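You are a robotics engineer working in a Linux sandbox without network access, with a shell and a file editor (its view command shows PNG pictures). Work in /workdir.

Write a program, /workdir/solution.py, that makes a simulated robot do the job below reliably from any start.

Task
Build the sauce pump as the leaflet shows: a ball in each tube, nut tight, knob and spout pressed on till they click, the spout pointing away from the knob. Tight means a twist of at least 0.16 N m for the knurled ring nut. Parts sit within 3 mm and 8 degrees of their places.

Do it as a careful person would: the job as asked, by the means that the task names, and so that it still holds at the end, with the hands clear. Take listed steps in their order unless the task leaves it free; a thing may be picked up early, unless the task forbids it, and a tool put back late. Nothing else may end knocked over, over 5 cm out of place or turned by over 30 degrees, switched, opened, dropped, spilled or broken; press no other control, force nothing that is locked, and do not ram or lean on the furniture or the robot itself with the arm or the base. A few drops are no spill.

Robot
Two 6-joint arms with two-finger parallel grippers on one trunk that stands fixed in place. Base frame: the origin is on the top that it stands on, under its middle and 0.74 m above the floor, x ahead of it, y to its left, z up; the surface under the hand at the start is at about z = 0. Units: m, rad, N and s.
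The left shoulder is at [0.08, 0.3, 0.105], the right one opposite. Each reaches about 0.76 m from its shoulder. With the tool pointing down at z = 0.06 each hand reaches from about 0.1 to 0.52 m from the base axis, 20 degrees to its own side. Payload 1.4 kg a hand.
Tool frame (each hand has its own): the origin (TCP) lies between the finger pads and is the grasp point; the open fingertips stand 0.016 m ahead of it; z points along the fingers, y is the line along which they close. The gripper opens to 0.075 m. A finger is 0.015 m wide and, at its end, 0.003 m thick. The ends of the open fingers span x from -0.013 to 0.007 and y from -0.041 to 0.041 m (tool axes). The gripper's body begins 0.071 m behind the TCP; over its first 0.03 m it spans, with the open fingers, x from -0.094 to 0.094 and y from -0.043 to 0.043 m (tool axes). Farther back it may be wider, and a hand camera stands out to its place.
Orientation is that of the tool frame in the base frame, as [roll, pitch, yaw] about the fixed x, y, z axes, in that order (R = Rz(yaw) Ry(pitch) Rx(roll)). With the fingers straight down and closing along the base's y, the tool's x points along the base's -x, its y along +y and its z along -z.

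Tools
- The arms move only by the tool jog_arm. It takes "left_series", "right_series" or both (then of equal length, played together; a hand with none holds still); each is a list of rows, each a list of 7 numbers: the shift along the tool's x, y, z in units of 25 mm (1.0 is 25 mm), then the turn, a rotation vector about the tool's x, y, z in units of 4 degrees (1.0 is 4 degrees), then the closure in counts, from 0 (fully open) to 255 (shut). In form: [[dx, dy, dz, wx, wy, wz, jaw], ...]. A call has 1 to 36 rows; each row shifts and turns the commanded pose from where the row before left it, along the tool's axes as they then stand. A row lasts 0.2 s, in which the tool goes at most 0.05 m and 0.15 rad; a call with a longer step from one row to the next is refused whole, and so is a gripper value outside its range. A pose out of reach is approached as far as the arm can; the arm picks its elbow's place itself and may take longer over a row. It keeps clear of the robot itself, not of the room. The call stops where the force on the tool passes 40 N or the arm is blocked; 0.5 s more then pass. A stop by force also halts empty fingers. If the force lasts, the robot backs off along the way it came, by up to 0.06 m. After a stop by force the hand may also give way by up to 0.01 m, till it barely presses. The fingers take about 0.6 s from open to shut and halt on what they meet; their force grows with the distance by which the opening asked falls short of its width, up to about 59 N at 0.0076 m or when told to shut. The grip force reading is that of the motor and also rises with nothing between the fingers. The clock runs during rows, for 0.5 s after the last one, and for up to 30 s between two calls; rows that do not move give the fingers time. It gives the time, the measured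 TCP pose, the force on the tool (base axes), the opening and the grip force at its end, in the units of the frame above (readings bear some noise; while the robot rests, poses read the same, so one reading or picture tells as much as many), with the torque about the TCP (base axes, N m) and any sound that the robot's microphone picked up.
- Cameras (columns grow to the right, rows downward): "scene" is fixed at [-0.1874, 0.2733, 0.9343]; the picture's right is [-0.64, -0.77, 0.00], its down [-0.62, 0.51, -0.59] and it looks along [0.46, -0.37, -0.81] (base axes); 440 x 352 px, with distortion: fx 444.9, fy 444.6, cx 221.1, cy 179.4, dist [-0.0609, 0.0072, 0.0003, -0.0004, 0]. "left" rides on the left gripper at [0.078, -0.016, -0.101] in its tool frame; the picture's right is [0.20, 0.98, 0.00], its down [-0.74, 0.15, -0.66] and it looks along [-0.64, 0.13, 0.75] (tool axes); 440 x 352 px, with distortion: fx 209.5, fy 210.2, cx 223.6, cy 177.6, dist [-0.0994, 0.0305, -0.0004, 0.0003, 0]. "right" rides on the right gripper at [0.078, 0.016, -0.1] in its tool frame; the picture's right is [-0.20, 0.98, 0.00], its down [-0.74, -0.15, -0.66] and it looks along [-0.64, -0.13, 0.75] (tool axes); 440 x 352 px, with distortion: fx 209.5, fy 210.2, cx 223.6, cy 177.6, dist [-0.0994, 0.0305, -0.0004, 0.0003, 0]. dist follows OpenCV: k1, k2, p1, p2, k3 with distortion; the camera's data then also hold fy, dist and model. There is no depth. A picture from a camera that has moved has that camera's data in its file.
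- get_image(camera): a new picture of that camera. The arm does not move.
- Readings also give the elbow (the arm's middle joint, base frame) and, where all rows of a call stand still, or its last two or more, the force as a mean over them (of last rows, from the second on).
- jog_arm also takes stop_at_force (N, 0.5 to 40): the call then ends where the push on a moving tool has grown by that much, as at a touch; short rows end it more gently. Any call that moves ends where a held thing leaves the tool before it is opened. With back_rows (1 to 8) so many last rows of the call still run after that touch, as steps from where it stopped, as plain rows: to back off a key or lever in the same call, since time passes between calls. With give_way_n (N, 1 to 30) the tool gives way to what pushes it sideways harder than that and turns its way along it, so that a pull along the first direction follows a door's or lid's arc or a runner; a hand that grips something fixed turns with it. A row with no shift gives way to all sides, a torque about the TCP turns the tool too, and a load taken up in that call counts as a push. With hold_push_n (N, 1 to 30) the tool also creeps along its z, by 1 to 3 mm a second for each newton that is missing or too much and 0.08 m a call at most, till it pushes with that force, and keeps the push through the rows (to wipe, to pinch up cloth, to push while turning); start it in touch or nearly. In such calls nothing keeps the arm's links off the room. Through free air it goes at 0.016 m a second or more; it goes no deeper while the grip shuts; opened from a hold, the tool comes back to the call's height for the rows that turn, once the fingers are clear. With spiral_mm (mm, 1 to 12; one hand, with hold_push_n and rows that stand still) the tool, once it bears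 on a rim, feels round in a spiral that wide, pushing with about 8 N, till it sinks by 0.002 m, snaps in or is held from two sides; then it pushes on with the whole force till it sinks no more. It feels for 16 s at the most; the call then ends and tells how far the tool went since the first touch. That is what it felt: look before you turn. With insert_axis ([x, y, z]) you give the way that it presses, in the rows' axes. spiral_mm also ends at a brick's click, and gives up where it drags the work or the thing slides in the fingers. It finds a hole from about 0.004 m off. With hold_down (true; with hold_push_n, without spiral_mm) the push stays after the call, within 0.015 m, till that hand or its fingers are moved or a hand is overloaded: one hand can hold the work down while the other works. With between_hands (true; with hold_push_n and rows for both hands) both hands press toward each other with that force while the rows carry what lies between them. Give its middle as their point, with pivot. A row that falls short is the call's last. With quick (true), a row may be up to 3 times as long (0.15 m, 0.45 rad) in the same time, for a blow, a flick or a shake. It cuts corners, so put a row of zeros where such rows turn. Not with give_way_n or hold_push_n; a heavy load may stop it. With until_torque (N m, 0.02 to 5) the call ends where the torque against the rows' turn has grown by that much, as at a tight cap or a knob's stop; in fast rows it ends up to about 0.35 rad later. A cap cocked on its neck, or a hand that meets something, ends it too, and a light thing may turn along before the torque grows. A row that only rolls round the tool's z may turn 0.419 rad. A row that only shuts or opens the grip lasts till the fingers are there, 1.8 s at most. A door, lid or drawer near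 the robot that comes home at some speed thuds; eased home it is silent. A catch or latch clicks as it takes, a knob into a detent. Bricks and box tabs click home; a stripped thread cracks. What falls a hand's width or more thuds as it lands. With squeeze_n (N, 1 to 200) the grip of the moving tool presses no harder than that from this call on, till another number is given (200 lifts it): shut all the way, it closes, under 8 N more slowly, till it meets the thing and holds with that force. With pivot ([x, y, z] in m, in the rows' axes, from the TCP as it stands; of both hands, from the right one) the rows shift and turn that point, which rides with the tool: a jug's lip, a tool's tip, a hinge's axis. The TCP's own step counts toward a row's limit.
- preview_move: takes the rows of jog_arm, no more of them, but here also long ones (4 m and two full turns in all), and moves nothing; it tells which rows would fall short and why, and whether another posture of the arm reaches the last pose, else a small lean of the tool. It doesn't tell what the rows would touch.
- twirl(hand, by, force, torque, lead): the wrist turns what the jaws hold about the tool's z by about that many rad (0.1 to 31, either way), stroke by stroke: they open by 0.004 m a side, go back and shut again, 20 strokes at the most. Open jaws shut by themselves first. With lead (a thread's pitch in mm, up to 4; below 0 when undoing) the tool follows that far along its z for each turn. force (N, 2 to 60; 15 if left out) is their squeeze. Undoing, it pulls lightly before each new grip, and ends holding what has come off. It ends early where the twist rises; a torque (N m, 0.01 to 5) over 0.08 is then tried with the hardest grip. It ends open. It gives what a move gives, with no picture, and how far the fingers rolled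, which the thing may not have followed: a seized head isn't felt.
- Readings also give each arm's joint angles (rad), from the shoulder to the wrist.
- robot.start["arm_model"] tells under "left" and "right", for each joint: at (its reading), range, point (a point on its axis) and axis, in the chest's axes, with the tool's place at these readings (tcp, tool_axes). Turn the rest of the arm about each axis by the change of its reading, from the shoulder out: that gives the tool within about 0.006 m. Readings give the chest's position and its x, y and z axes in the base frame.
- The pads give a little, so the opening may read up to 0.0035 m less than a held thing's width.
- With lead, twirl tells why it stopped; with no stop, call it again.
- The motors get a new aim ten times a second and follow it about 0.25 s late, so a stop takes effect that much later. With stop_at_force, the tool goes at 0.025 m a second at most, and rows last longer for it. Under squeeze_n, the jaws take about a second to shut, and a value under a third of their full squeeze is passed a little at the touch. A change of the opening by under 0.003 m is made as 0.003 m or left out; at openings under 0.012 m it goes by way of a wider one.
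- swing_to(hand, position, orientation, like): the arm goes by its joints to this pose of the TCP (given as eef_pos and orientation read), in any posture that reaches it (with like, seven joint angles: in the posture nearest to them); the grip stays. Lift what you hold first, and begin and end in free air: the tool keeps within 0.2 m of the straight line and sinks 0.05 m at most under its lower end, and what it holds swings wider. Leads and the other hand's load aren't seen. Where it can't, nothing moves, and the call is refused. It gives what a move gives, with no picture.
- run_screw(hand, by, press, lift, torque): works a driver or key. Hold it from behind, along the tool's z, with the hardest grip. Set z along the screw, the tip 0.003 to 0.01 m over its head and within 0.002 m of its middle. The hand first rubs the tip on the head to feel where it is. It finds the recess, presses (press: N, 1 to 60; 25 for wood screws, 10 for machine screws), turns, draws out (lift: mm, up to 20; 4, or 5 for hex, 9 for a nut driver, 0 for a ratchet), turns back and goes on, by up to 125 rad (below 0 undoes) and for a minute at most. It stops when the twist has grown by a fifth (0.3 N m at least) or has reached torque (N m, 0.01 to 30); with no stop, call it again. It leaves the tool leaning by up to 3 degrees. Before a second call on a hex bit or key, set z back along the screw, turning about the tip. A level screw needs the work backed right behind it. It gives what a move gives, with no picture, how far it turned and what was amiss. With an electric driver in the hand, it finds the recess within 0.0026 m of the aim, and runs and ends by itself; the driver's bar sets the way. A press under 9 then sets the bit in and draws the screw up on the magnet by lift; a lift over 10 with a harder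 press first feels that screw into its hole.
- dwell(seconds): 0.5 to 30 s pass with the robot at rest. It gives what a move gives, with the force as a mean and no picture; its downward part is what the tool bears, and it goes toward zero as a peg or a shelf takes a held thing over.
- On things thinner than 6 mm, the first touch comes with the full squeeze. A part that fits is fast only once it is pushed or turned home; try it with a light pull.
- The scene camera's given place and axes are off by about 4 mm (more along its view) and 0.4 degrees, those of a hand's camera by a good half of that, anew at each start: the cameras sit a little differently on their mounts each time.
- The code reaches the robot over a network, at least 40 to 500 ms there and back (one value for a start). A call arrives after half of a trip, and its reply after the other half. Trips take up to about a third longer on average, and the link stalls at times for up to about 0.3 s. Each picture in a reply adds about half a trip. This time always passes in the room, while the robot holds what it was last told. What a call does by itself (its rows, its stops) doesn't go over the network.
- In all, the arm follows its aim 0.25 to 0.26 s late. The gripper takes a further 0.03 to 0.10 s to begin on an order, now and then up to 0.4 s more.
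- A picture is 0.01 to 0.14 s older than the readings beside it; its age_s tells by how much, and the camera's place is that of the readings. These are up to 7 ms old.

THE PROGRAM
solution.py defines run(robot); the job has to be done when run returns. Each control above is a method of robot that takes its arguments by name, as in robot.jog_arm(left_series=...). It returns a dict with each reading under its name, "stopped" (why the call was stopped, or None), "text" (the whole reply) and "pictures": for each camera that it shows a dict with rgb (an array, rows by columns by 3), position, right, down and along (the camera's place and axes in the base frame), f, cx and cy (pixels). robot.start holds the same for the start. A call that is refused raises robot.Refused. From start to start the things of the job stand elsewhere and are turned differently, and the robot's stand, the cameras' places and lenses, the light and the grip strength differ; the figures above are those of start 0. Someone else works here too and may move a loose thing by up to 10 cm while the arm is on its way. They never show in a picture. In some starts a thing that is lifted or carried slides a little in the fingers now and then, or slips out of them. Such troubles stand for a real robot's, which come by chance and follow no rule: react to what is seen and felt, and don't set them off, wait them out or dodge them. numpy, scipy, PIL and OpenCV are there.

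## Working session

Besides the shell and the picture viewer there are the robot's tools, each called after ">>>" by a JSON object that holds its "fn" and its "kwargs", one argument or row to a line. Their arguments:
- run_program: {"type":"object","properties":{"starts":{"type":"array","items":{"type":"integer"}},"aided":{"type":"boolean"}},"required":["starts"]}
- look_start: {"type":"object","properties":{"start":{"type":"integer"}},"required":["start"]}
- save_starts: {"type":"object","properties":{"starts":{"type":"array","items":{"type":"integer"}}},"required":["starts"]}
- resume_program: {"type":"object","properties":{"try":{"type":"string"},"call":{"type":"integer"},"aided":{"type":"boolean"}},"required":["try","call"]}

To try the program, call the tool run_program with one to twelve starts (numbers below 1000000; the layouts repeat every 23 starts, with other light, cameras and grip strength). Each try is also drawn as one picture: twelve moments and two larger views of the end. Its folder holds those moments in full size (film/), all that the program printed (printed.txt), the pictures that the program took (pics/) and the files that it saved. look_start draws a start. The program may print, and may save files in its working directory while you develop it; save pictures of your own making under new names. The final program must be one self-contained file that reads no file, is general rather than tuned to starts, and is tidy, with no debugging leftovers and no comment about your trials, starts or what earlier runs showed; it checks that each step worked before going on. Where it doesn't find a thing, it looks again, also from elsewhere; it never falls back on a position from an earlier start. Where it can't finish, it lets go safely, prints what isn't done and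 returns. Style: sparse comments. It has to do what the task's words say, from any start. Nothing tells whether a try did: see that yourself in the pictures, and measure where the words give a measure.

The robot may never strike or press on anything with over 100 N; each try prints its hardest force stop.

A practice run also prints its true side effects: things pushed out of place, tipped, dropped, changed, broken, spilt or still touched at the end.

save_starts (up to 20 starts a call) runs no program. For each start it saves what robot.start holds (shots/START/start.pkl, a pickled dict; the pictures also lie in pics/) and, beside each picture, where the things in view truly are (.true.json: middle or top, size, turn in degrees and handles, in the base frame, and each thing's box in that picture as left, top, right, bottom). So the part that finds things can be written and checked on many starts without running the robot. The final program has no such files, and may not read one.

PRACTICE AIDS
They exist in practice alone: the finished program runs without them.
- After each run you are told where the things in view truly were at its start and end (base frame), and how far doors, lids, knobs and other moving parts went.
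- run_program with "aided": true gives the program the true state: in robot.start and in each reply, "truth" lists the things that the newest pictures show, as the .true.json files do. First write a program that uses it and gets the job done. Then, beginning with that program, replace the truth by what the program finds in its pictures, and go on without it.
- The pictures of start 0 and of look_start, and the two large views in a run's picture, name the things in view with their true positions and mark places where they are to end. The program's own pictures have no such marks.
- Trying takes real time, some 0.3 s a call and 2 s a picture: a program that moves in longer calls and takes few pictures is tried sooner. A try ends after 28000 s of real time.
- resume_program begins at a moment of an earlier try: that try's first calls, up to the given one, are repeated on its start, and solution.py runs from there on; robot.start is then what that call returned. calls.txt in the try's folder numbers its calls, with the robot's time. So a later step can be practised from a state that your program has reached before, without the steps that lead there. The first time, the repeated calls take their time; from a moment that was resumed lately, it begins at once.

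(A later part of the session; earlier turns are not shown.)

```bash
cd /workdir; ls; wc -l src/*; cat src/90_job*
```

```text
build.sh
dev
mk.sh
mkr.sh
pics
runs
shots
solution.py
src
start0
v
   119 src/10_geometry.py
   101 src/20_shapes.py
   154 src/30_parts.py
   272 src/40_arm.py
   275 src/50_view.py
   227 src/60_belief.py
   155 src/70_room.py
   447 src/80_find.py
   563 src/85_hands.py
   394 src/90_job.py
  2707 total
# ---------------------------------------------------------------- the job

ANY_WAY = about(2, all_round(24))
# Where the parts' feet come to rest, above that of the body.
PLUNGER_SEAT, LID_SEAT = 0.082, CROCK_TOP - CROCK_FLOOR
NUT_START, NUT_SEAT, COLLAR_SEAT, KNOB_SEAT, SPOUT_SEAT = 0.123, 0.114, 0.138, 0.186, 0.113
ROD_TOP = PLUNGER_SEAT + 0.115


class Job(Hands):
    def one(self, kind):
        return self.all_of(kind)[0]

    def loose(self, kind):
        """The one of a kind that is in a hand, or else any that is not built in yet."""
        return max((t for t in self.all_of(kind) if t not in self.built), key=lambda t: t.hand is not None)

    def recover(self, failures):
        """Gets the hands out of whatever they are in, and finds what is missing."""
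        for arm in self.arms:
            thing = arm.held
            lost = thing is not None and not self.has_hold(arm)
            if lost:
                place = thing.where()[:3, 3]
                thing.hand = arm.held = None
                self.reset(thing, shift(*place[:2], -1), resting(0))
            if arm.usable:
                with contextlib.suppress(Trouble):
                    arm.retrace()
            if lost:
                arm.jaw = 0.0
                self.look(arm)
                thing.missed_in = self.views[-1]
        for thing in sorted(self.things, key=lambda t: (t.kind is not CROCK) + RANDOM.random()):
            if thing.missed_in:
                with contextlib.suppress(Trouble if thing.kind is BOARD else ()):
                    self.refind(thing)
                thing.missed_in = None
        for arm in self.arms:
            if arm.held is not None and failures:
                self.park(arm)
                self.check_hold(arm)
                if failures % 3 == 0:
                    self.put_down(arm)

    def refind(self, thing):
        since = thing.missed_in
        with contextlib.suppress(Trouble):
            if thing.T[2, 3] > -0.5 and self.look_over(thing, thing.T):
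                return self.reconsider(thing) or thing.blind_spots.append(since.T[:3, 3])
        if thing in self.built and thing.kind in (KNOB, SPOUT):
            self.built.remove(thing)
        riders, before = self.built[1:] if thing.kind is CROCK else [], thing.T
        self.things = [t for t in self.things if t not in riders]
        try:
            self.locate(thing, since, (thing.T[:3, 3], 0.13))
        finally:
            self.things += riders
        if thing.kind is CROCK:
            thing.T = thing.T @ about(2, np.pi * (before[:3, 0] @ thing.T[:3, 0] < 0))
            for rider in riders:
                self.reset(rider, thing.T @ inv(before) @ rider.T, resting(0.003, 0.03 * (not rider.kind.lathed)))

    def fit_in(self, thing, seat, spare):
        arm, index = self.bring(thing, seat)
        self.release(arm, thing.hold.width + spare)
        self.withdraw(arm)
        self.unsettle()
        return arm, index

    def build_in(self, thing, seat, drop=0.001, spare=0.012):
        """Puts a thing into its seat, where it is to sink by drop once it is let go, and sees that it has."""
        arm, index = self.fit_in(thing, seat, spare)
        turn, votes, seen_at = 0.05 * (not thing.kind.lathed), [], None
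        spans = [0.0015, 0.0015, 0.001, 0.01, 0.01, turn]

        def assume_seated():
            self.reset(thing, over(seat.poses()[index], -drop), spans)

        while len(votes) < 4 and -2 < sum(votes) < 1:
            assume_seated()
            self.built.append(thing)
            try:
                self.look_over(thing, thing.T) if votes else self.sight(arm, thing)
            finally:
                self.built.remove(thing)
            view, first = self.views[-1], thing.T
            self.refit(view, [thing], [0.002, 0.002, 0.006, 0.08, 0.08, 3 * turn], put(first, thing.kind.shape.middle))
            if thing.T[2, 3] < first[2, 3] - 0.005:  # it cannot be under its seat, so that is another part
                self.reset(thing, first, spans)
            off, presence = gap(over(seat.poses()[index], -drop), thing.T), self.presence(view, thing, spans)
            if presence < 0.15:
                votes.append(-1 if presence < 0 else 0)
            elif off[2] < 0.006 and size(off[:2]) < 0.007 and lean(thing.T) < 0.1:
                votes.append(1)
            else:
                votes.append(-1)
                seen_at = thing.T
        if votes[-1] < 1:
            assume_seated()
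        if sum(votes) < 0:
            if seen_at is None:
                thing.missed_in = self.views[-1]
            else:
                self.reset(thing, seen_at, np.repeat([0.002, 0.03], 3))
            raise Trouble(f"the {thing.kind.name} is not in its place")
        self.built.append(thing)
        self.unsettle()

    def on_body(self, x, z, entry, turns=ANY_WAY, **options):
        """A seat at x and z of the body, whose fit begins at the height entry."""
        return Seat(self.one(BODY), shift(x, 0, z) @ turns, entry - z, **options)

    def nut_seat(self):
        z = NUT_START + 0.004
        return self.on_body(BIG_TUBE, z, ROD_TOP - 0.014, clear=ROD_TOP - z, guide=self.one(PLUNGER))

    def spout_seat(self):
        turns = np.radians(np.arange(-130, 131, 10))
        return self.on_body(SMALL_TUBE, SPOUT_SEAT + 0.001, TUBE_TOP, about(2, turns), cost=0.3 * abs(turns))

    def prospect(self, T):
        """What the two hardest parts would cost to put on, if the body stood at T."""
        real, total = self.things, 0.0
        parts = [(self.one(NUT), self.nut_seat, PLUNGER, PLUNGER_SEAT), (self.one(SPOUT), self.spout_seat, KNOB, KNOB_SEAT)]
        self.things = [t for t in real if t.kind in (CROCK, BOARD, LEAFLET)] + [Thing(BODY, T)]
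        try:
            for thing, seat, kind, z in parts:
                self.things.append(Thing(kind, T @ shift(BIG_TUBE, 0, z)))
                grasps = Grasps.lying(thing.kind, self.rests_for(thing)[0], lambda P: 0 * P[..., 2])
                costs = [self.best_place(arm, thing, seat(), grasps, grasps.cost)[0] for arm in self.arms if arm.usable]
                total += min(costs + [20])
        finally:
            self.things = real
        return total

    def body(self):
        crock = self.one(CROCK)
        self.built[:] = [crock]
        T = shift(z=CROCK_FLOOR) @ about(2, np.array([0, np.pi]))
        costs = 1.5 * np.array([self.prospect(crock.T @ each) for each in T])
        self.build_in(self.one(BODY), Seat(crock, T, 0.025, LID_SEAT, costs - costs.min(), tolerance=0.0012), 0)

    def peer(self, x):
        """Looks straight down into the tube at x of the body. Returns the view, unless something is in the way."""
        mouth, options = put(self.one(BODY).T, np.array([x, 0, TUBE_TOP])), []
        for arm in (each for each in self.arms if each.usable):
            cameras = self.outlooks(arm, mouth[None], 0.15, 0.2, 20000)[1]
            cameras[:, :3, 3] = mouth + np.outer(RANDOM.uniform(0.12, 0.2, len(cameras)), UP)
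            uv = arm.first_view.lens(put(inv(cameras), mouth))
            cameras = cameras[(abs(uv - [220, 85]) < [150, 50]).all(1)]
            q = arm.solve(cameras @ inv(arm.eye()))
            q = q[leeway(q) > 0.05]
            q = q[np.argsort(size((q - arm.q) * SWEEP) + RANDOM.uniform(0, 0.05, len(q)))]
            i = self.first_clear(arm, q, 0.015)
            if i is not None:
                options.append((size((q[i] - arm.q) * SWEEP) + arm.parked, arm, q[i]))
        if options:
            _, arm, q = min(options, key=lambda option: option[0])
            self.park(self.other(arm))
            self.travel(arm, q, settle=True)
            self.sight(arm, self.one(BODY))
            view, eye = self.views[-1], put(inv(self.one(BODY).T), self.views[-1].T[:3, 3])
            if size(eye[:2] - [x, 0]) < 0.008 and view.sees(view.project(mouth + circle(0.012, 0))).all():
                return view

    def tube_holds(self, kind, x):
        """The floor of a tube is far brighter than its wall, till a ball or the spring's coils hide it."""
        big, verdicts = x == BIG_TUBE, []
        for _ in range(4):
            with contextlib.suppress(Trouble):
                view = self.peer(x)
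                if view is None:
                    continue

                def brightness(radii, heights, percentile=50):
                    P = np.vstack([circle(r, z, x * 1000) for r, z in grid(radii, heights)]) / 1000
                    return np.percentile(pick(view.rgb, view.project(put(self.one(BODY).T, P))).mean(1), percentile)

                floor = brightness([1, 2.5, 4], [16]) if kind is BALL else brightness([11, 12], [70, 80], 75)
                verdicts.append(floor / brightness([14.8 if big else 7.8], [90, 100, 110]) < (4.0 if big else 2.5))
                if verdicts[-1] or len(verdicts) == 2:
                    break
        return any(verdicts) or not verdicts

    def drop_in(self, kind, x, z):
        thing = self.loose(kind)
        self.fit_in(thing, self.on_body(x, z, TUBE_TOP, tolerance=0.0013), 0.008)
        self.reset(thing, over(thing.T, -1), resting(0))
        if not self.tube_holds(kind, x):
            thing.missed_in = self.views[-1]
            raise Trouble(f"the {kind.name} is not in its tube")
        self.things.remove(thing)

    def first_ball(self):
        self.drop_in(BALL, BIG_TUBE, TUBE_TOP)

    def second_ball(self):
        self.drop_in(BALL, SMALL_TUBE, TUBE_TOP)

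    def spring(self):
        self.drop_in(SPRING, BIG_TUBE, TUBE_TOP - 0.025)

    def plunger(self):
        self.build_in(self.one(PLUNGER), self.on_body(BIG_TUBE, PLUNGER_SEAT + 0.006, TUBE_TOP), 0.006)

    def draw_near(self, lid):
        arm, W = self.way_to_drag(lid)
        G = inv(lid.T) @ W
        self.come_over(arm, lid, W[0] @ shift(z=-0.025), 0.0)
        arm.drive(arm.line(lid.T @ G[0], 0.006))
        down = np.pad(np.ones(len(G) + 4), 5, "linear_ramp")
        path = arm.solve(over(lid.T @ np.pad(G, ((7, 7), (0, 0), (0, 0)), "edge"), -HOOK * down))
        arm.drive(path, arm.effort(path, -np.outer(8 * down, UP), 0.016 * UP))
        lid.T = shift(*(W[-1] - W[0])[:3, 3]) @ lid.T
        self.withdraw(arm)
        self.look(arm)
        self.locate(lid, self.views[-1], (lid.T[:3, 3], 0.13))

    def lid(self):
        lid = self.one(LID)
        for _ in range(4):
            if lid.hand is None and size(abs(lid.T[:2, 3]) - [0.06, 0.3]) > 0.52 and self.lid_cost(lid, lid.T) > 7:
                self.draw_near(lid)
        self.build_in(lid, self.on_body(0, LID_SEAT + 0.001, TUBE_TOP, np.eye(4)[None], clear=ROD_TOP - LID_SEAT))

    def nut(self):
        self.build_in(self.one(NUT), self.nut_seat(), 0.004)

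    def tighten(self):
        nut, body = self.one(NUT), self.one(BODY)

        def stand():
            return shift(*put(body.T, np.array([BIG_TUBE, 0, TUBE_TOP]))[:2], nut.T[2, 3])

        for span in (90, 45):
            arm, _, G = self.round_grip(nut, stand(), -np.radians(span))
            if arm:
                break
        else:
            raise Trouble("no hand can turn the nut")
        self.come_over(arm, nut, stand() @ G[0] @ shift(z=-0.025), 0.068)
        firm = 0
        for _ in range(1800 // span):
            self.touch_up(arm, nut, lambda: stand() @ G[0], 0.0015)
            try:
                arm.set_jaw(0, 30)
                if abs(arm.width - 0.046) > 0.004:
                    raise Trouble("the fingers missed the nut")
                tight, done = self.stroke(arm, arm.solve(stand() @ G), 0.3 * firm)
            finally:
                arm.trail = []
                arm.set_jaw(0.068)
                self.unsettle()
                self.loosen([nut], [0, 0, 0.001, 0, 0, 0])
            firm = firm + 1 if tight else 0
            if firm == 2:
                break
            arm.drive(arm.solve(stand() @ G[done::-2]))
        self.withdraw(arm)
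        self.sight(arm, nut)
        if firm < 2 or nut.T[2, 3] - body.T[2, 3] > (NUT_START + NUT_SEAT) / 2:
            raise Trouble("the nut does not come down tight")

    def collar(self):
        z = COLLAR_SEAT + 0.013 * sum(t.kind is COLLAR for t in self.built)
        self.build_in(self.loose(COLLAR), self.on_body(BIG_TUBE, z + 0.003, ROD_TOP, guide=self.one(PLUNGER)), 0.003, 0.01)

    def click_on(self, thing, seat, spare):
        if thing not in self.built:
            for arm in self.arms:
                arm.heard = ""
            self.build_in(thing, seat, spare=spare)
        self.push_home(thing)

    def knob(self):
        self.click_on(self.one(KNOB), self.on_body(BIG_TUBE, KNOB_SEAT + 0.001, ROD_TOP, guide=self.one(PLUNGER)), 0.012)

    def spout(self):
        self.click_on(self.one(SPOUT), self.spout_seat(), 0.01)

    def inspect(self, thing):
        """Sees from above which way a thing points that may have swung round on its post."""
        for turn in (0.2, 0.2, 0.3, 0.6):
            self.loosen([thing], [0, 0, 0.001, 0, 0, turn])
            if not (self.look_over(thing, thing.T) or self.observe(self.views[-1], [thing], 5).get(thing)):
                thing.T = max(thing.T @ about(2, all_round(120)), key=lambda T: self.agreement(thing, T, self.views[-1:]))
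            elif self.P[(self.slots[thing][5],) * 2] < 0.03 ** 2:
                return
        raise Trouble(f"the {thing.kind.name} is not to be seen in its place")

    def swing(self, thing, angle):
        """Pushes the spout's pipe round by about this angle, or by as much of it as a hand can."""

        def stand():
            return shift(*thing.T[:3, 3]) @ about(2, yaw(thing.T))

        for part in (1, 0.5, 0.25):
            arm, G = self.round_push(thing, stand(), part * angle)
            if arm:
                break
        else:
            raise Trouble(f"no hand can swing the {thing.kind.name} round")
        self.come_over(arm, thing, stand() @ G[0] @ shift(z=-0.025), 0.0)
        self.touch_up(arm, thing, lambda: stand() @ G[0], 0.002)
        arm.drive(arm.solve(stand() @ G[1:]), shake=1.0)
        thing.T = thing.T @ about(2, part * angle)
        self.withdraw(arm)
        self.unsettle()

    def push_home(self, thing):
        """Turns a thing that sits loosely on its post to the way the body points, if it has a way, and presses it on."""
        has_way = not thing.kind.lathed

        def lack():
            return has_way * float(yaw(inv(thing.where()) @ self.one(BODY).T))

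        def stand():
            return shift(*thing.T[:3, 3]) @ about(2, has_way * yaw(thing.T))

        for _ in range(8):
            if has_way:
                self.inspect(thing)
            if self.clicked():
                if abs(lack()) > np.radians(8):
                    raise Spoilt(f"the {thing.kind.name} has clicked on askew")
                return
            arm, hold, G = self.round_grip(thing, stand(), lack()) if abs(lack()) < 0.4 else (None, None, None)
            if arm is None and abs(lack()) < 0.05:
                raise Trouble(f"no hand can grip the {thing.kind.name} in its place")
            if arm is None:
                self.swing(thing, lack())
                continue
            self.come_over(arm, thing, stand() @ G[0] @ shift(z=-0.025), hold.width + 0.02)
            self.touch_up(arm, thing, lambda: stand() @ G[0], 0.0015)
            try:
                self.grip(arm, thing, inv(thing.T) @ stand() @ G[0], hold)
                for _ in range(3):
                    if abs(lack()) > 0.025:
                        self.swivel(arm, lack())
                        self.unsettle()
                        self.look(arm)
                        self.follow_pump()
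                if abs(lack()) < 0.06:
                    self.press(arm)
            finally:
                self.release(arm, hold.width + 0.02)
                self.withdraw(arm)
                self.unsettle()
        raise Trouble(f"the {thing.kind.name} does not click on as it should")

    def clear_hands(self):
        for arm in self.arms:
            if arm.held is not None:
                self.put_down(arm)
            self.park(arm)

    def steps(self):
        return [("finding the parts", self.survey), ("body in the crock", self.body),
                ("ball in the big tube", self.first_ball), ("ball in the small tube", self.second_ball),
                ("spring", self.spring), ("plunger", self.plunger), ("lid", self.lid), ("nut on", self.nut),
                ("nut tight", self.tighten), ("first collar", self.collar), ("second collar", self.collar),
                ("knob clicked on", self.knob), ("spout turned and clicked on", self.spout), ("hands clear", self.clear_hands)]

    def attempt(self, step, times=14):
        """Tries a step till it works, shunning postures that have failed. Returns what went wrong if it never does."""
        for arm in self.arms:
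            arm.mishaps, arm.aim_known = [], False
        for failures in range(times):
            self.intent = None
            try:
                self.recover(failures)
                return step()
            except Spoilt as error:
                return error
            except Exception as error:
                trouble = error
                if self.intent:
                    self.intent[0].mishaps.append(self.intent[1])
        return trouble


def run(robot):
    job = Job(robot)
    steps = job.steps()
    for k, (_, step) in enumerate(steps):
        trouble = job.attempt(step)
        if trouble:
            print(f"Stopped: {trouble}. Not done: {', '.join(name for name, _ in steps[k:-1]) or 'hands clear'}.")
            for thing in job.things:
                thing.missed_in = None
            job.attempt(job.clear_hands, 3)
            return
    print("The pump is built.")
```

```bash
cd /workdir; cat src/85_hands*
```

```text
# ---------------------------------------------------------------- handling things

TIPS = np.array([[0.006, 0, 0.016], [-0.009, 0, 0.016], [-0.02, 0, 0]])
FLANKS = np.array([[-0.096, 0, -0.054], [0.097, 0, -0.09]])  # the ends of the fingers' webs, and the camera
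HOVER, HOOK = 0.05, 0.012
HOPS = np.array([(0, 0), (0, 0), (2.2, 0), (-2.2, 0), (0, 2), (0, -2), (4.2, 0), (-4.2, 0)]) / 1000
WIGGLES = [(0.0015, 0, 0, 2), (0.0025, 0, 0.1, 3), (0.001, 0.07, 0, 4), (0.003, 0.1, 0.1, 4)]  # radius, tilt, twist, push
TIGHT = 0.42  # N m at the wrist; well over what is asked, since the reading is rough


class Seat:
    """Where a part is to go: poses in the frame of a base thing, each with a cost.

    It comes down from `clear` above them and meets a close fit at `entry`, round the top of `guide` if there is one.
    """

    def __init__(self, base, T, entry, clear=None, cost=0.0, guide=None, tolerance=0.0008):
        self.tolerance, self.aside = tolerance, np.zeros(2)
        self.base, self.T, self.entry, self.clear, self.guide = base, T, entry, clear or entry, guide
        self.cost = cost + np.zeros(len(T))

    def poses(self):
        return self.T if self.base is None else self.base.T @ self.T


class Grasps:
    """Ways to grip a kind: the tool's poses in its frame, the holds and the costs."""

    def __init__(self, T, holds, cost):
        self.T, self.holds, self.cost = T, holds, cost
        self.widths, self.weak = np.array([hold.width for hold in holds]), np.array([hold.weak for hold in holds], bool)

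    @classmethod
    def lying(cls, kind, T, ground):
        """The grasps of a thing at T; ground gives the height of what is under given points."""
        rows = []
        for hold in kind.holds:
            frame = T @ hold.frame
            level = np.arctan2(-frame[2, 1], -frame[2, 0]) if abs(frame[2, 2]) < 0.97 and not hold.flat else 0.0
            a = grid(level + all_round(2 if hold.flat else 24), np.radians(np.arange(-150, 151, 5 if hold.flat else 7.5)))
            G = about(2, a[:, 0]) @ about(1, np.pi + a[:, 1]) @ shift(hold.aside)
            W = frame @ G
            down = np.maximum(-W[:, 2, 2], 0.1)
            tips = put(W, np.vstack([TIPS + [0, y * (hold.width / 2 + 0.003), 0] for y in (-1, 1)]))
            depth = np.maximum((ground(tips).max(1) + 0.001 - put(W, TIPS)[..., 2].min(1)) / down, hold.deepest)
            depth = np.maximum(depth, (-hold.below - put(G, TIPS)[..., 2].min(1)) / np.maximum(-G[:, 2, 2], 0.3))
            swing = (np.cross(put(T, kind.shape.middle) - frame[:3, 3], UP) * W[:, :3, 1]).sum(1)
            cost = hold.cost + 1.5 * (1 - down) + 4 * abs(W[:, 2, 1]) + 150 * kind.mass * abs(swing)
            cost += (depth / 0.012) ** 4 + 4000 * np.maximum(depth - 0.0135, 0)
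            flanks = put(W @ shift(z=-depth), FLANKS)[..., 2].min(1) - 0.045 * abs(W[:, 2, 1])
            good = (down > 0.45) & (abs(W[:, 2, 1]) < 0.55) & (depth < 0.015) & (flanks > 0.004)
            rows.append(((hold.frame @ G @ shift(z=-depth))[good], np.full(good.sum(), hold), cost[good]))
        return cls(*(np.concatenate(part) for part in zip(*rows)))


def levelness(arm, T):
    """How far the camera falls short of looking down at these poses of the tool. A level view tells little of depth."""
    return np.maximum(T[..., 2, :3] @ arm.mount[:3, 2] + 0.4, 0)


def strain(arm, poses, least=0.05):
    """A cost for the arm's taking all of these poses of the tool, and its joint readings at them."""
    q = np.array([arm.solve(T, exact=False) for T in poses])
    room, fold = leeway(q).min(0), (q[0, ..., 4] - np.pi / 2) ** 2
    cost = 0.06 / np.maximum(room, 0.01) + 0.5 * (fold + fold ** 2) + 0.4 * q[0, ..., 1].clip(0) ** 2
    cost = cost + 3 * levelness(arm, poses[0])
    for mishap in arm.mishaps:
        cost = cost + 1.5 * np.exp(-(size(q[1] - mishap) / 0.5) ** 2)
    return np.where(room > least, cost, np.inf), q


def over(T, height):
    return shift(z=height) @ T


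def settled(kind, T):
    """How things lie that were let go on the table at the poses T: a leaning collar falls flat."""
    if kind is COLLAR and lean(T).max() < 0.9:
        return pose(put(T, kind.shape.middle) * [1, 1, 0])
    return T


class Planner(Scout):
    """Chooses the arm, the grasp and the place."""

    def pick_costs(self, arm, thing, T, grasps, check=True):
        """The cost of each grasp of the thing if it lay at T, and the opening that it leaves room for."""
        W = T[..., None, :, :] @ grasps.T
        cost, q = strain(arm, [W, W @ shift(z=-HOVER), over(W, 0.03)])
        cost, opening = cost + grasps.cost, np.zeros(cost.shape)
        if check:
            clearance, best = self.obstacles(arm, {thing: T}, parked=True), np.full(len(cost), np.inf)
            for spare, risk in ((0.02, 0), (0.012, 0.7), (0.007, 2)):
                i = np.flatnonzero(np.isfinite(cost) & (best > 0.3 + risk))
                if len(i):
                    exact, wide = arm.solve(W[i]), grasps.widths[i] + spare
                    room = np.minimum(clearance(exact, wide, tips=0.008), clearance((exact + q[1, i]) / 2, wide, tips=0.008))
                    tight = np.where(room > -0.001, 0.01 / np.maximum(room + 0.002, 0.001) - 0.85 + risk, np.inf)
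                    opening[i], best[i] = np.where(tight < best[i], wide, opening[i]), np.minimum(best[i], tight)
            cost = cost + best
        return cost, opening

    def seat_costs(self, arm, thing, seat, grasps, least=0.06):
        """The cost of each pose of a seat with each grasp, and a function that adds to it for want of room."""
        W = seat.poses()[:, None] @ grasps.T
        cost, q = strain(arm, [W, over(W, seat.clear + 0.012)], least)
        cost = cost + seat.cost[:, None] + 1.5 * (1 + W[..., 2, 2]) + np.where(grasps.weak & (seat.base is not None), np.inf, 0)
        cost = cost + 15 * levelness(arm, W) * (seat.guide is not None)
        clearance = self.obstacles(arm, {thing: None}, parked=True)

        def checked(m, g):
            room = clearance(arm.solve(over(W[m, g], 0.003)), grasps.widths[g] + 0.008, tips=0.008)
            room = np.minimum(room, clearance(q[1, m, g], grasps.widths[g]))
            return np.where(room > 0, cost[m, g] + 0.002 / np.maximum(room, 0.001), np.inf)

        return cost, checked

    def best_place(self, arm, thing, seat, grasps, extra, least=0.06):
        """The cheapest pair of a seat's pose and a grasp that leaves the hand clear: cost and both indices."""
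        cost, checked = self.seat_costs(arm, thing, seat, grasps, least)
        total, best = cost + extra, (np.inf, 0, 0)
        order = np.argsort(total.ravel())[:min(np.isfinite(total).sum(), 1500)]
        for first in range(0, len(order), 60):
            m, g = np.unravel_index(order[first:first + 60], total.shape)
            if total[m[0], g[0]] > best[0] - 0.1:
                break
            value = checked(m, g) + extra[g]
            best = min(best, (value.min(), m[value.argmin()], g[value.argmin()]))
        return best

    def rests_for(self, thing):
        """The ways to set a thing down: standing, as it lay, or between the two."""
        kind, T = thing.kind, thing.T if thing.hand is None else thing.lay
        if not kind.lathed:
            T = kind.rests[(kind.rests[:, 2, :3] @ T[2, :3]).argmax()]
        rests = [T] if kind is SPOUT else [np.eye(4)] + [T] * bool(T[2, 2] < 0.6)
        rests += [rest for rest in kind.rests[1:] if kind.lathed and lean(rest) < lean(T) - 0.6]
        return [shift(*-put(T, kind.shape.middle)[:2], -put(T, kind.corners)[:, 2].min()) @ T for T in rests]

    def spare_places(self, thing, T):
        """Free places on the table for a thing in the rest T."""
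        spots = RANDOM.uniform([0.16, -0.55, 0], [0.64, 0.45, 0], (1500, 3))
        M = pose(spots) @ about(2, RANDOM.uniform(0, 2 * np.pi, len(spots))) @ T
        taken = cKDTree(np.vstack([put(t.where(), t.kind.points)[:, :2] for t in self.things if t is not thing]
                                  + [circle(0.1, 0, x, y)[:, :2] for x, y in ((0, 0), (0.06, 0.3), (0.06, -0.3))]))
        P = put(M, thing.kind.corners)
        room = taken.query(P[..., :2], distance_upper_bound=0.07)[0].clip(0, 0.07).min(1)
        room = np.minimum(room, taken.query(spots[:, :2])[0] - 0.7 * size(P - spots[:, None])[..., :2].min(1))
        good = np.flatnonzero((room > 0.02) & self.on_table(P).all(1) & (self.before_wall(spots) > 0.22))[:150]
        return Seat(None, M[good], 0, 0.02, 0.03 / room[good], tolerance=0.002)

    def seating(self, arm, thing, seat, grasps):
        """For each grasp, about the least that it costs to take the thing into its seat."""
        cost, checked = self.seat_costs(arm, thing, seat, grasps)
        least = np.full(len(grasps.T), np.inf)
        for m in np.argsort(cost, 0)[:8]:
            g = np.flatnonzero(cost[m, np.arange(len(m))] < least - 0.5)
            if len(g):
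                least[g] = np.minimum(least[g], checked(m[g], g))
        return least

    def plan(self, thing, seat, bearable):
        """The next leg of the way into the seat: arm, grasp, hold, opening, seat and the index of its pose."""
        legs = []
        for thing.T in thing.kind.alike(thing.T) if thing.hand is None else [thing.T]:
            legs.append((*self.best_leg(thing, seat, bearable), thing.T))
        cost, *leg, thing.T = min(legs, key=lambda leg: leg[0])
        if not np.isfinite(cost):
            thing.missed_in = self.views[-1] if thing.hand is None else None
            raise Trouble(f"no hand can take the {thing.kind.name} to its place")
        return tuple(leg)

    def best_leg(self, thing, seat, bearable):
        """A plan with its cost. A change of grip on the table is weighed only where the direct way is not bearable."""
        arms = [arm for arm in self.arms if arm.usable]
        if thing.hand is None:
            grasps, least = Grasps.lying(thing.kind, thing.T, self.ground), 0.06
            if not len(grasps.T):
                self.lose(thing)
                raise Trouble(f"the {thing.kind.name} cannot lie as it seems to")
            picks = {arm: self.pick_costs(arm, thing, thing.T, grasps) for arm in arms}
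        else:
            grasps, least = Grasps(inv(thing.T)[None], [thing.hold], 0), 0.015
            picks = {thing.hand: (np.zeros(1), np.zeros(1))}

        def leg(to):
            places = [(*self.best_place(arm, thing, to, grasps, cost, least), arm) for arm, (cost, _) in picks.items()]
            cost, m, g, arm = min(places, key=lambda place: place[0])
            return cost, arm, grasps.T[g], grasps.holds[g], picks[arm][1][g], to, m

        options = [leg(seat)]
        for rest in self.rests_for(thing) if options[0][0] > bearable else []:
            spare = self.spare_places(thing, rest)
            again = Grasps.lying(thing.kind, settled(thing.kind, rest), lambda P: 0 * P[..., 2])
            ends, own, tried = {arm: self.seating(arm, thing, seat, again) for arm in arms}, spare.cost + 0.5, set()

            def onward(T, check):
                T = settled(thing.kind, T)
                costs = [self.pick_costs(arm, thing, T, again, check)[0] + end for arm, end in ends.items()]
                return np.min(costs, (0, -1), initial=40)

            spare.cost = own + onward(spare.T, False)
            for _ in range(6):
                option = leg(spare)
                if option[-1] in tried or not np.isfinite(option[0]):
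                    break
                tried.add(option[-1])
                spare.cost[option[-1]] = own[option[-1]] + onward(spare.T[option[-1]], True) - 0.5
            options.append(leg(spare))
        return min(options, key=lambda option: option[0])

    def best_way(self, thing, W, cost, opening):
        """The best of the ways W for a hand to come to a thing and move it: its cost, the arm and its index."""
        best = np.inf, None, None
        for arm in (each for each in self.arms if each.usable):
            with_it, without = (self.obstacles(arm, moved, parked=True) for moved in ({}, {thing: None}))
            effort, q = strain(arm, [W, W @ shift(z=-0.025)])
            total = np.where((abs(np.diff(q[0], axis=1)) < 0.5).all((1, 2)), effort.mean(1) + cost, np.inf)
            i = np.argsort(total)[:min(np.isfinite(total).sum(), 400)]
            if len(i):
                near = np.minimum(*(with_it(arm.solve(T), opening) for T in (W[i, 0], W[i, 0] @ shift(z=-0.025))))
                for k, room in list(zip(i[near > 0.002], near[near > 0.002]))[:60]:
                    room = min(room, without(arm.solve(W[k]), opening).min())
                    if room > 0.002 and total[k] + 0.008 / room < best[0]:
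                        best = total[k] + 0.008 / room, arm, k
        return best

    def round_grip(self, thing, stand, angle):
        """The best arm, hold and tool's poses in the frame stand, to grip an upright thing and turn it by this angle."""
        options = []
        for hold in thing.kind.turning:
            a = grid(all_round(2 if hold.flat else 48), np.radians(np.arange(-60, 61, 6)),
                     np.radians(np.arange(-24, 25, 8) if hold.flat else [0]))
            leans = about(0, a[:, 2]) @ about(2, a[:, 0]) @ about(1, np.pi + a[:, 1])
            G = hold.frame @ leans @ shift(hold.aside, 0, -hold.deepest)
            pads = np.vstack([(FINGER_BALLS[:, :3] + [0, hold.width / 2, 0]) * [1, y, 1] for y in (-1, 1)])
            free = (cKDTree(thing.kind.points).query(put(G, pads))[0] - np.tile(FINGER_BALLS[:, 3], 2)).min(1) > -0.0008
            G = about(2, np.linspace(0, angle, int(abs(angle) / 0.13) + 1)) @ G[free, None]
            cost, arm, k = self.best_way(thing, stand @ G, abs(a[free]) @ [0, 3, 5] + hold.cost, hold.width + 0.02)
            options += [(cost, arm, hold, G[k])] if arm else []
        return min(options, key=lambda option: option[0], default=(0, None, None, None))[1:]

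    def round_push(self, thing, stand, angle):
        """The best arm and tool's poses in the frame stand, to swing the spout's pipe round with the shut fingers."""
        a = grid(all_round(12), np.radians([15, 30, 45]), all_round(12), [0, 0.6])
        turns = np.linspace(-0.5 * np.sign(angle), angle - 0.25 * np.sign(angle), int(abs(angle) / 0.08) + 5)
        tips = pose(put(about(2, turns), np.array([0.05, 0, 0.056])))
        leans = about(2, a[:, :1] + a[:, 3:] * turns) @ (about(1, np.pi + a[:, 1]) @ about(2, a[:, 2]))[:, None]
        G = tips @ leans @ shift(z=-0.016)
        _, arm, k = self.best_way(thing, stand @ G, 3 * a[:, 1], 0.0)
        return arm, G[k]

    def lid_cost(self, lid, T):
        """How hard the lid would be to grip if it lay at T."""
        grasps = Grasps.lying(lid.kind, T, self.ground)
        cost = min(self.pick_costs(arm, lid, T, grasps)[0].min(initial=10) for arm in self.arms if arm.usable)
        return cost + 20 * max(size(abs(T[:2, 3]) - [0.06, 0.3]) - 0.55, 0)

    def way_to_drag(self, lid):
< truncated lines 260-272 >
...nd taken.query(put(steps[7::7] @ lid.T, lid.kind.hull)[..., :2])[0].min() > 0.015:
                options.append((self.lid_cost(lid, end) - 15 * min(abs(end[1, 3] - crock[1]), 0.2), move, steps))
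        for _, move, steps in sorted(options, key=lambda option: option[0]):
            W = steps @ starts[:, None]
            _, arm, k = self.best_way(lid, W, 2 * a[:, 3] - 20 * (holes - lid.T[:3, 3]) @ unit(move), 0.0)
            if arm:
                return arm, W[k]
        raise Trouble("the lid is out of reach")


class Hands(Planner):
    """Picks things up and puts them into their seats."""

    def __init__(self, robot):
        super().__init__(robot)
        self.intent = None  # the arm and the posture that the latest move to some work was meant for

    def sight(self, arm, thing):
        """Makes sure that a thing is where it is thought to be, give or take a little."""
        there, view, turns = self.look(arm, thing), self.views[-1], thing.kind is not BALL
        if thing.hand is not None:
            spans = [0.004, 0, 0.004, 0.03 * turns, 0.15 * turns, 0.05 * turns]
            there = self.refit(view, [thing], spans, thing.contact, 0.13, 0.011) or there
            return there is False and turns and self.find_swung(view, thing) or there
        return thing in self.built and self.follow_pump() or there

    def find_swung(self, view, thing):
        """Finds a held thing again that has swung far round between the pads."""
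        before, pads = thing.T, shift(*thing.contact)
        for angle in (0.3, -0.3, 0.55, -0.55, 0.8, -0.8, 1.05, -1.05):
            thing.T = pads @ about(1, angle) @ inv(pads) @ before
            if self.refit(view, [thing], [0.005, 0, 0.005, 0.1, 0.15, 0.1], thing.contact, 0.2, 0.015):
                return True
        thing.T = before
        return False

    def follow_pump(self):
        """Tells whether the newest view shows that the crock has been pushed, and keeps up with it."""
        pushed = self.refit(self.views[-1], self.pump(), [0.007, 0.007, 0, 0, 0, 0.12], margin=0.05)
        if pushed:
            self.built[0].missed_in = None
        return pushed

    def unsettle(self):
        """Allows for the crock having been pushed a little, with all that is in it."""
        self.loosen(self.pump(), [0.001, 0.001, 0, 0, 0, 0.015])
        for thing in self.pump()[1:]:
            self.loosen([thing], [0.0004, 0.0004, 0.0002, 0.004, 0.004, 0.006 * (not thing.kind.lathed)])
            self.plumb(thing)
        for thing in self.pump()[2:]:
            for x in LID_HOLES if thing.kind is LID else [0]:
                self.tie(thing, put(thing.T, np.array([x, 0, 0])), self.built[1])

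    def plumb(self, thing, play=0.003):
        """Makes use of a thing standing upright."""
        self.update(self.slopes(thing)[3:5], np.eye(2) / play ** 2, np.cross(thing.T[:3, 2], UP)[:2] / play ** 2)

    def tie(self, thing, P, body, play=0.0012):
        """Makes use of the point P of a thing being on the axis of one of the body's tubes."""
        x, _, z = put(inv(body.T), P)
        Q = put(body.T, np.array([BIG_TUBE if x < 0 else SMALL_TUBE, 0, z]))
        A = lever(P - thing.T[:3, 3]) @ self.slopes(thing) - lever(Q - body.T[:3, 3]) @ self.slopes(body)
        self.update(A[:2], np.eye(2) / play ** 2, (Q - P)[:2] / play ** 2)

    def watch(self, place):
        """Stops the work if a thing is missing that may now be in the way at this place."""
        for thing in self.things:
            if thing.missed_in and size((thing.T[:3, 3] - place)[:2]) < 0.25:
                raise Trouble(f"the {thing.kind.name} has moved")

    def go_to(self, arm, T):
        self.park(self.other(arm))
        self.intent = arm, arm.solve(T)
        self.travel(arm, self.intent[1])

    def come_over(self, arm, thing, T, opening):
        arm.jaw, planned = 255 * (1 - opening / OPEN), thing.T
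        self.go_to(arm, T)
        if not self.sight(arm, thing) and thing not in self.built:
            thing.miss(self.views[-1])
        self.watch(planned[:3, 3])
        if size(gap(planned, thing.T)[:3]) > 0.008:
            raise Trouble(f"the {thing.kind.name} is not quite where it was")

    def pick(self, arm, thing, G, hold, opening):
        self.come_over(arm, thing, thing.T @ G @ shift(z=-HOVER), opening)
        if self.reconsider(thing):
            raise Trouble(f"the {thing.kind.name} lies another way")
        if self.obstacles(arm)(arm.solve(thing.T @ G)[None], opening, tips=0.008)[0] < -0.002:
            raise Trouble(f"there is no room to grip the {thing.kind.name}")
        self.touch_up(arm, thing, lambda: thing.T @ G @ shift(z=-0.022), 0.002)
        self.touch_up(arm, thing, lambda: thing.T @ G, 0.0013)
        posts = np.vstack([put(t.T, t.kind.points) for t in self.built]) - thing.T[:3, 3]
        self.grip(arm, thing, G, hold)
        for board in self.all_of(BOARD):
            self.loosen([board], np.multiply(resting(0.001, 0.006), size(board.T[:3, 3] - thing.lay[:3, 3]) < 0.17))
        arm.trail = []
        arm.drive(arm.line(over(arm.frames(arm.goal)[3], posts[size(posts[:, :2]) < 0.015, 2].max(initial=0.02) + 0.01), 0.008))
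        arm.trail = []
        self.check_hold(arm)

    def touch_up(self, arm, thing, goal, tolerance):
        """Goes to a pose near the thing, till a look from there agrees."""
        for _ in range(3):
            arm.reach(goal(), tolerance)
            if thing.hand is None:
                self.look(arm, thing)
                thing.missed_in = None
            else:
                self.check_hold(arm)
            self.watch(arm.tool()[:3, 3])
            if size(gap(arm.tool(), goal())[:3]) < 1.4 * tolerance:
                break

    def grip(self, arm, thing, G, hold):
        tool = arm.tool()
        arm.set_jaw(0, thing.kind.squeeze)
        if abs(arm.width - hold.width + 0.0015) > 0.004:
            self.release(arm, hold.width + 0.02)
            thing.missed_in = self.views[-1]
            raise Trouble(f"the fingers missed the {thing.kind.name}")
        meant = inv(G) @ hold.frame
        T = nudge(meant, gap(meant, inv(tool) @ thing.T @ hold.frame) * [1, 0, 1, 0, 1, 0]) @ inv(hold.frame)
        thing.lay, thing.hand, thing.hold, thing.contact, arm.held = thing.T, arm, hold, meant[:3, 3], thing
        droop = 0.01 + 0.3 * thing.kind.mass * (thing not in self.built)
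        spans = [0.0012, 0.0003, 0.0012] + [0 if thing.kind is BALL else turn for turn in (droop, droop + 0.02, droop)]
        self.reset(thing, T, spans, thing.contact)

    def has_hold(self, arm):
        return arm.width > max(arm.held.hold.width - 0.007, 0.0006)

    def check_hold(self, arm):
        if not self.has_hold(arm):
            raise Trouble(f"the {arm.held.kind.name} has slipped out")
        self.sight(arm, arm.held)

    def release(self, arm, opening):
        thing = arm.held
        if thing is not None:
            T, thing.hand, arm.held = thing.where(), None, None
            self.reset(thing, T, np.repeat([0.002, 0.03 * (thing.kind is not BALL)], 3))
            arm.bias = arm.bias / 2
        arm.set_jaw(opening)

    def withdraw(self, arm, far=HOVER):
        """Backs the open hand off along its fingers, as far as the arm can."""
        start = arm.frames(arm.goal)[3]
        path = arm.solve(start @ shift(z=-np.arange(0.01, far + 0.005, 0.01)))
        path = path[np.cumprod(leeway(path) > 0) > 0]
        if len(path):
            arm.drive(path)
        arm.trail = []

    def aligned(self, arm, seat, index, height):
        """The tool's pose that has the held thing so high over its seat."""
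        thing, T = arm.held, seat.poses()[index]
        if seat.guide is not None:
            top = put(seat.guide.T, 2 * seat.guide.kind.shape.middle)
            T = shift(*(top - T[:3, 3])[:2] * np.clip(height / seat.entry, 0, 1)) @ T
        return shift(*seat.aside, height) @ T @ inv(thing.T)

    def check_seat(self, arm, seat, index):
        """Looks at the held thing and at what it goes into. Tells whether the view shows that it is there."""
        self.check_hold(arm)
        planned = seat.poses()[index]
        if seat.base is not None and self.follow_pump() and size(gap(planned, seat.poses()[index])[:3]) > 0.012:
            raise Trouble("the crock is not quite where it was")
        self.watch(planned[:3, 3])
        return seat.base is None or self.share(self.views[-1], self.pump())[0] > 0.22

    def lower(self, arm, seat, index):
        """Brings the held thing over its seat, feels it into the fit and lets it down."""
        seat.aside, crock = np.zeros(2), self.built[0]
        for last in (False, True):
            self.go_to(arm, self.aligned(arm, seat, index, seat.clear + 0.012))
            if self.check_seat(arm, seat, index) or last:
                break
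            self.look_over(crock, crock.T)
            self.follow_pump()
            self.watch(crock.T[:3, 3])
        if seat.clear > seat.entry + 0.01:
            self.touch_up(arm, arm.held, lambda: self.aligned(arm, seat, index, seat.clear + 0.006), 0.002)
        for hop in HOPS:
            seat.aside = about(2, yaw(arm.tool()))[:2, :2] @ hop
            self.touch_up(arm, arm.held, lambda: self.aligned(arm, seat, index, seat.entry + 0.005), seat.tolerance)
            if self.sink(arm, seat, index, max(seat.entry - 0.007, 0), 0.003) and self.sink(arm, seat, index, 0, 0.006):
                return
            arm.drive(arm.line(self.aligned(arm, seat, index, seat.entry + 0.008), 0.005), shake=1.0)
            self.unsettle()
            self.check_seat(arm, seat, index)
        raise Trouble(f"the {arm.held.kind.name} does not go in")

    def height(self, arm, seat, index):
        return arm.held.where()[2, 3] - seat.poses()[index][2, 3]

    def sink(self, arm, seat, index, to, slack):
        """Lets the held thing down to a height over its seat, and wiggles it where it catches."""
        for wiggle in WIGGLES + [None]:
            left = self.height(arm, seat, index)
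            while left > to + 0.001:
                heights = np.linspace(left, max(to, left - 0.016), 7)[1:]
                arm.drive(arm.solve(np.array([self.aligned(arm, seat, index, h) for h in heights])), shake=1.5)
                left = self.height(arm, seat, index)
                if heights[-1] == to or left > heights[-1] + 0.007:
                    break
            if left < to + slack or (not seat.entry and left < 0.006):
                return True
            if wiggle and seat.entry:
                self.wiggle(arm, self.aligned(arm, seat, index, left - 0.001), *wiggle)
        return False

    def wiggle(self, arm, T, radius, tilt, twist, push):
        """Circles, rocks and twists the held thing about its foot under a light push, till it drops."""
        foot, height = shift(*put(T @ arm.held.T, 0.006 * UP)), arm.held.where()[2, 3]
        a, swell = np.linspace(0, 3 * np.pi, 18), np.sin(np.linspace(0.3, np.pi, 18)) ** 0.5
        ring, small = swell * [np.cos(a), np.sin(a)], min((0.06 / arm.held.kind.shape.radius) ** 2, 1)
        x = np.c_[radius * ring.T, 0 * a, small * tilt * ring.T, small * twist * swell * np.sin(a * 4 / 3)]
        path = arm.solve(nudge(foot, x) @ inv(foot) @ T)
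        for part in np.array_split(path[leeway(path) > -0.03], 2):
            if len(part) and arm.held.where()[2, 3] > height - 0.007:
                arm.drive(part, arm.effort(part, -push * UP, arm.held.T[:3, 3]), shake=1.5)

    def bring(self, thing, seat):
        """Takes a thing to its seat, by way of the table if it needs another grip, and keeps hold of it there."""
        to = seat
        for legs in range(8):
            bearable = 20 if thing.hand is not None and to is seat else 6 + legs
            arm, G, hold, opening, to, index = self.plan(thing, seat, bearable)
            if thing.hand is None:
                self.pick(arm, thing, G, hold, opening)
                continue
            self.lower(arm, to, index)
            if to is seat:
                return arm, index
            self.leave(arm)
            self.watch(thing.T[:3, 3])
        raise Trouble(f"the {thing.kind.name} does not come into a good grip")

    def put_down(self, arm):
        thing = arm.held
        grasp = Grasps(inv(thing.T)[None], [thing.hold], 0)
        for fall, rest in itertools.product((0, 0.004, 0.008, 0.015), self.rests_for(thing)[::-1]):
            spare = self.spare_places(thing, over(rest, fall))
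            cost, index, _ = self.best_place(arm, thing, spare, grasp, np.zeros(1), 0.015)
            if np.isfinite(cost):
                self.lower(arm, spare, index)
                return self.leave(arm)
        raise Trouble(f"there is no room for the {thing.kind.name}")

    def leave(self, arm):
        """Lets go of a thing that has been set on the table, by stages, so that it cannot roll off."""
        thing = arm.held
        self.release(arm, thing.hold.width + 0.004)
        self.robot.dwell(seconds=1.5)
        arm.set_jaw(thing.hold.width + 0.02)
        self.withdraw(arm)
        self.rest(thing, settled(thing.kind, over(thing.T, -put(thing.T, thing.kind.corners)[:, 2].min())), 0.003)
        if not self.sight(arm, thing):
            thing.miss(self.views[-1])

    def swivel(self, arm, angle):
        """Turns the held thing about its upright axis."""
        axis, turns = shift(*arm.held.where()[:3, 3]), np.linspace(0, angle, int(abs(angle) / 0.07) + 2)[1:]
        path = arm.solve(axis @ about(2, turns) @ inv(axis) @ arm.frames(arm.goal)[3])
        if (leeway(path) < -0.02).any():
            raise Trouble(f"the {arm.name} arm does not reach")
        arm.drive(path, shake=1.0)

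    def stroke(self, arm, path, twist):
        """Turns along the path, pressing lightly, till the twist is high. Tells whether it was, and how far it got."""
        lead, done, width = arm.effort(path, -5 * UP, np.zeros(3)), 0, arm.width
        while done < len(path) - 1 and twist <= TIGHT and arm.width > width - 0.002:
            part = slice(done + 1, done + (2 if twist > 0.2 else 4))
            arm.drive(path[part], lead[part])
            done, twist = done + len(path[part]), arm.twist
        arm.drive(arm.q)
        return twist > TIGHT, done

    def clicked(self):
        return any(sound in arm.heard for arm in self.arms for sound in ("snap", "click"))

    def press(self, arm):
        """Pushes the held thing straight down, ever harder, till it clicks."""
        start, point, force = arm.frames(arm.goal)[3], arm.held.T[:3, 3], 0
        while force < 38 and not self.clicked():
            force += 3
            path = arm.solve(over(start, np.full(4, put(arm.tool(), point)[2] - put(start, point)[2])))
            arm.drive(path, arm.effort(path, -force * UP, point), shake=1.0)
        path = np.linspace(arm.goal, arm.solve(over(start, -0.002)), 6)
        arm.drive(path, arm.effort(path, np.outer(np.linspace(-force, 0, 6), UP), point))
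```

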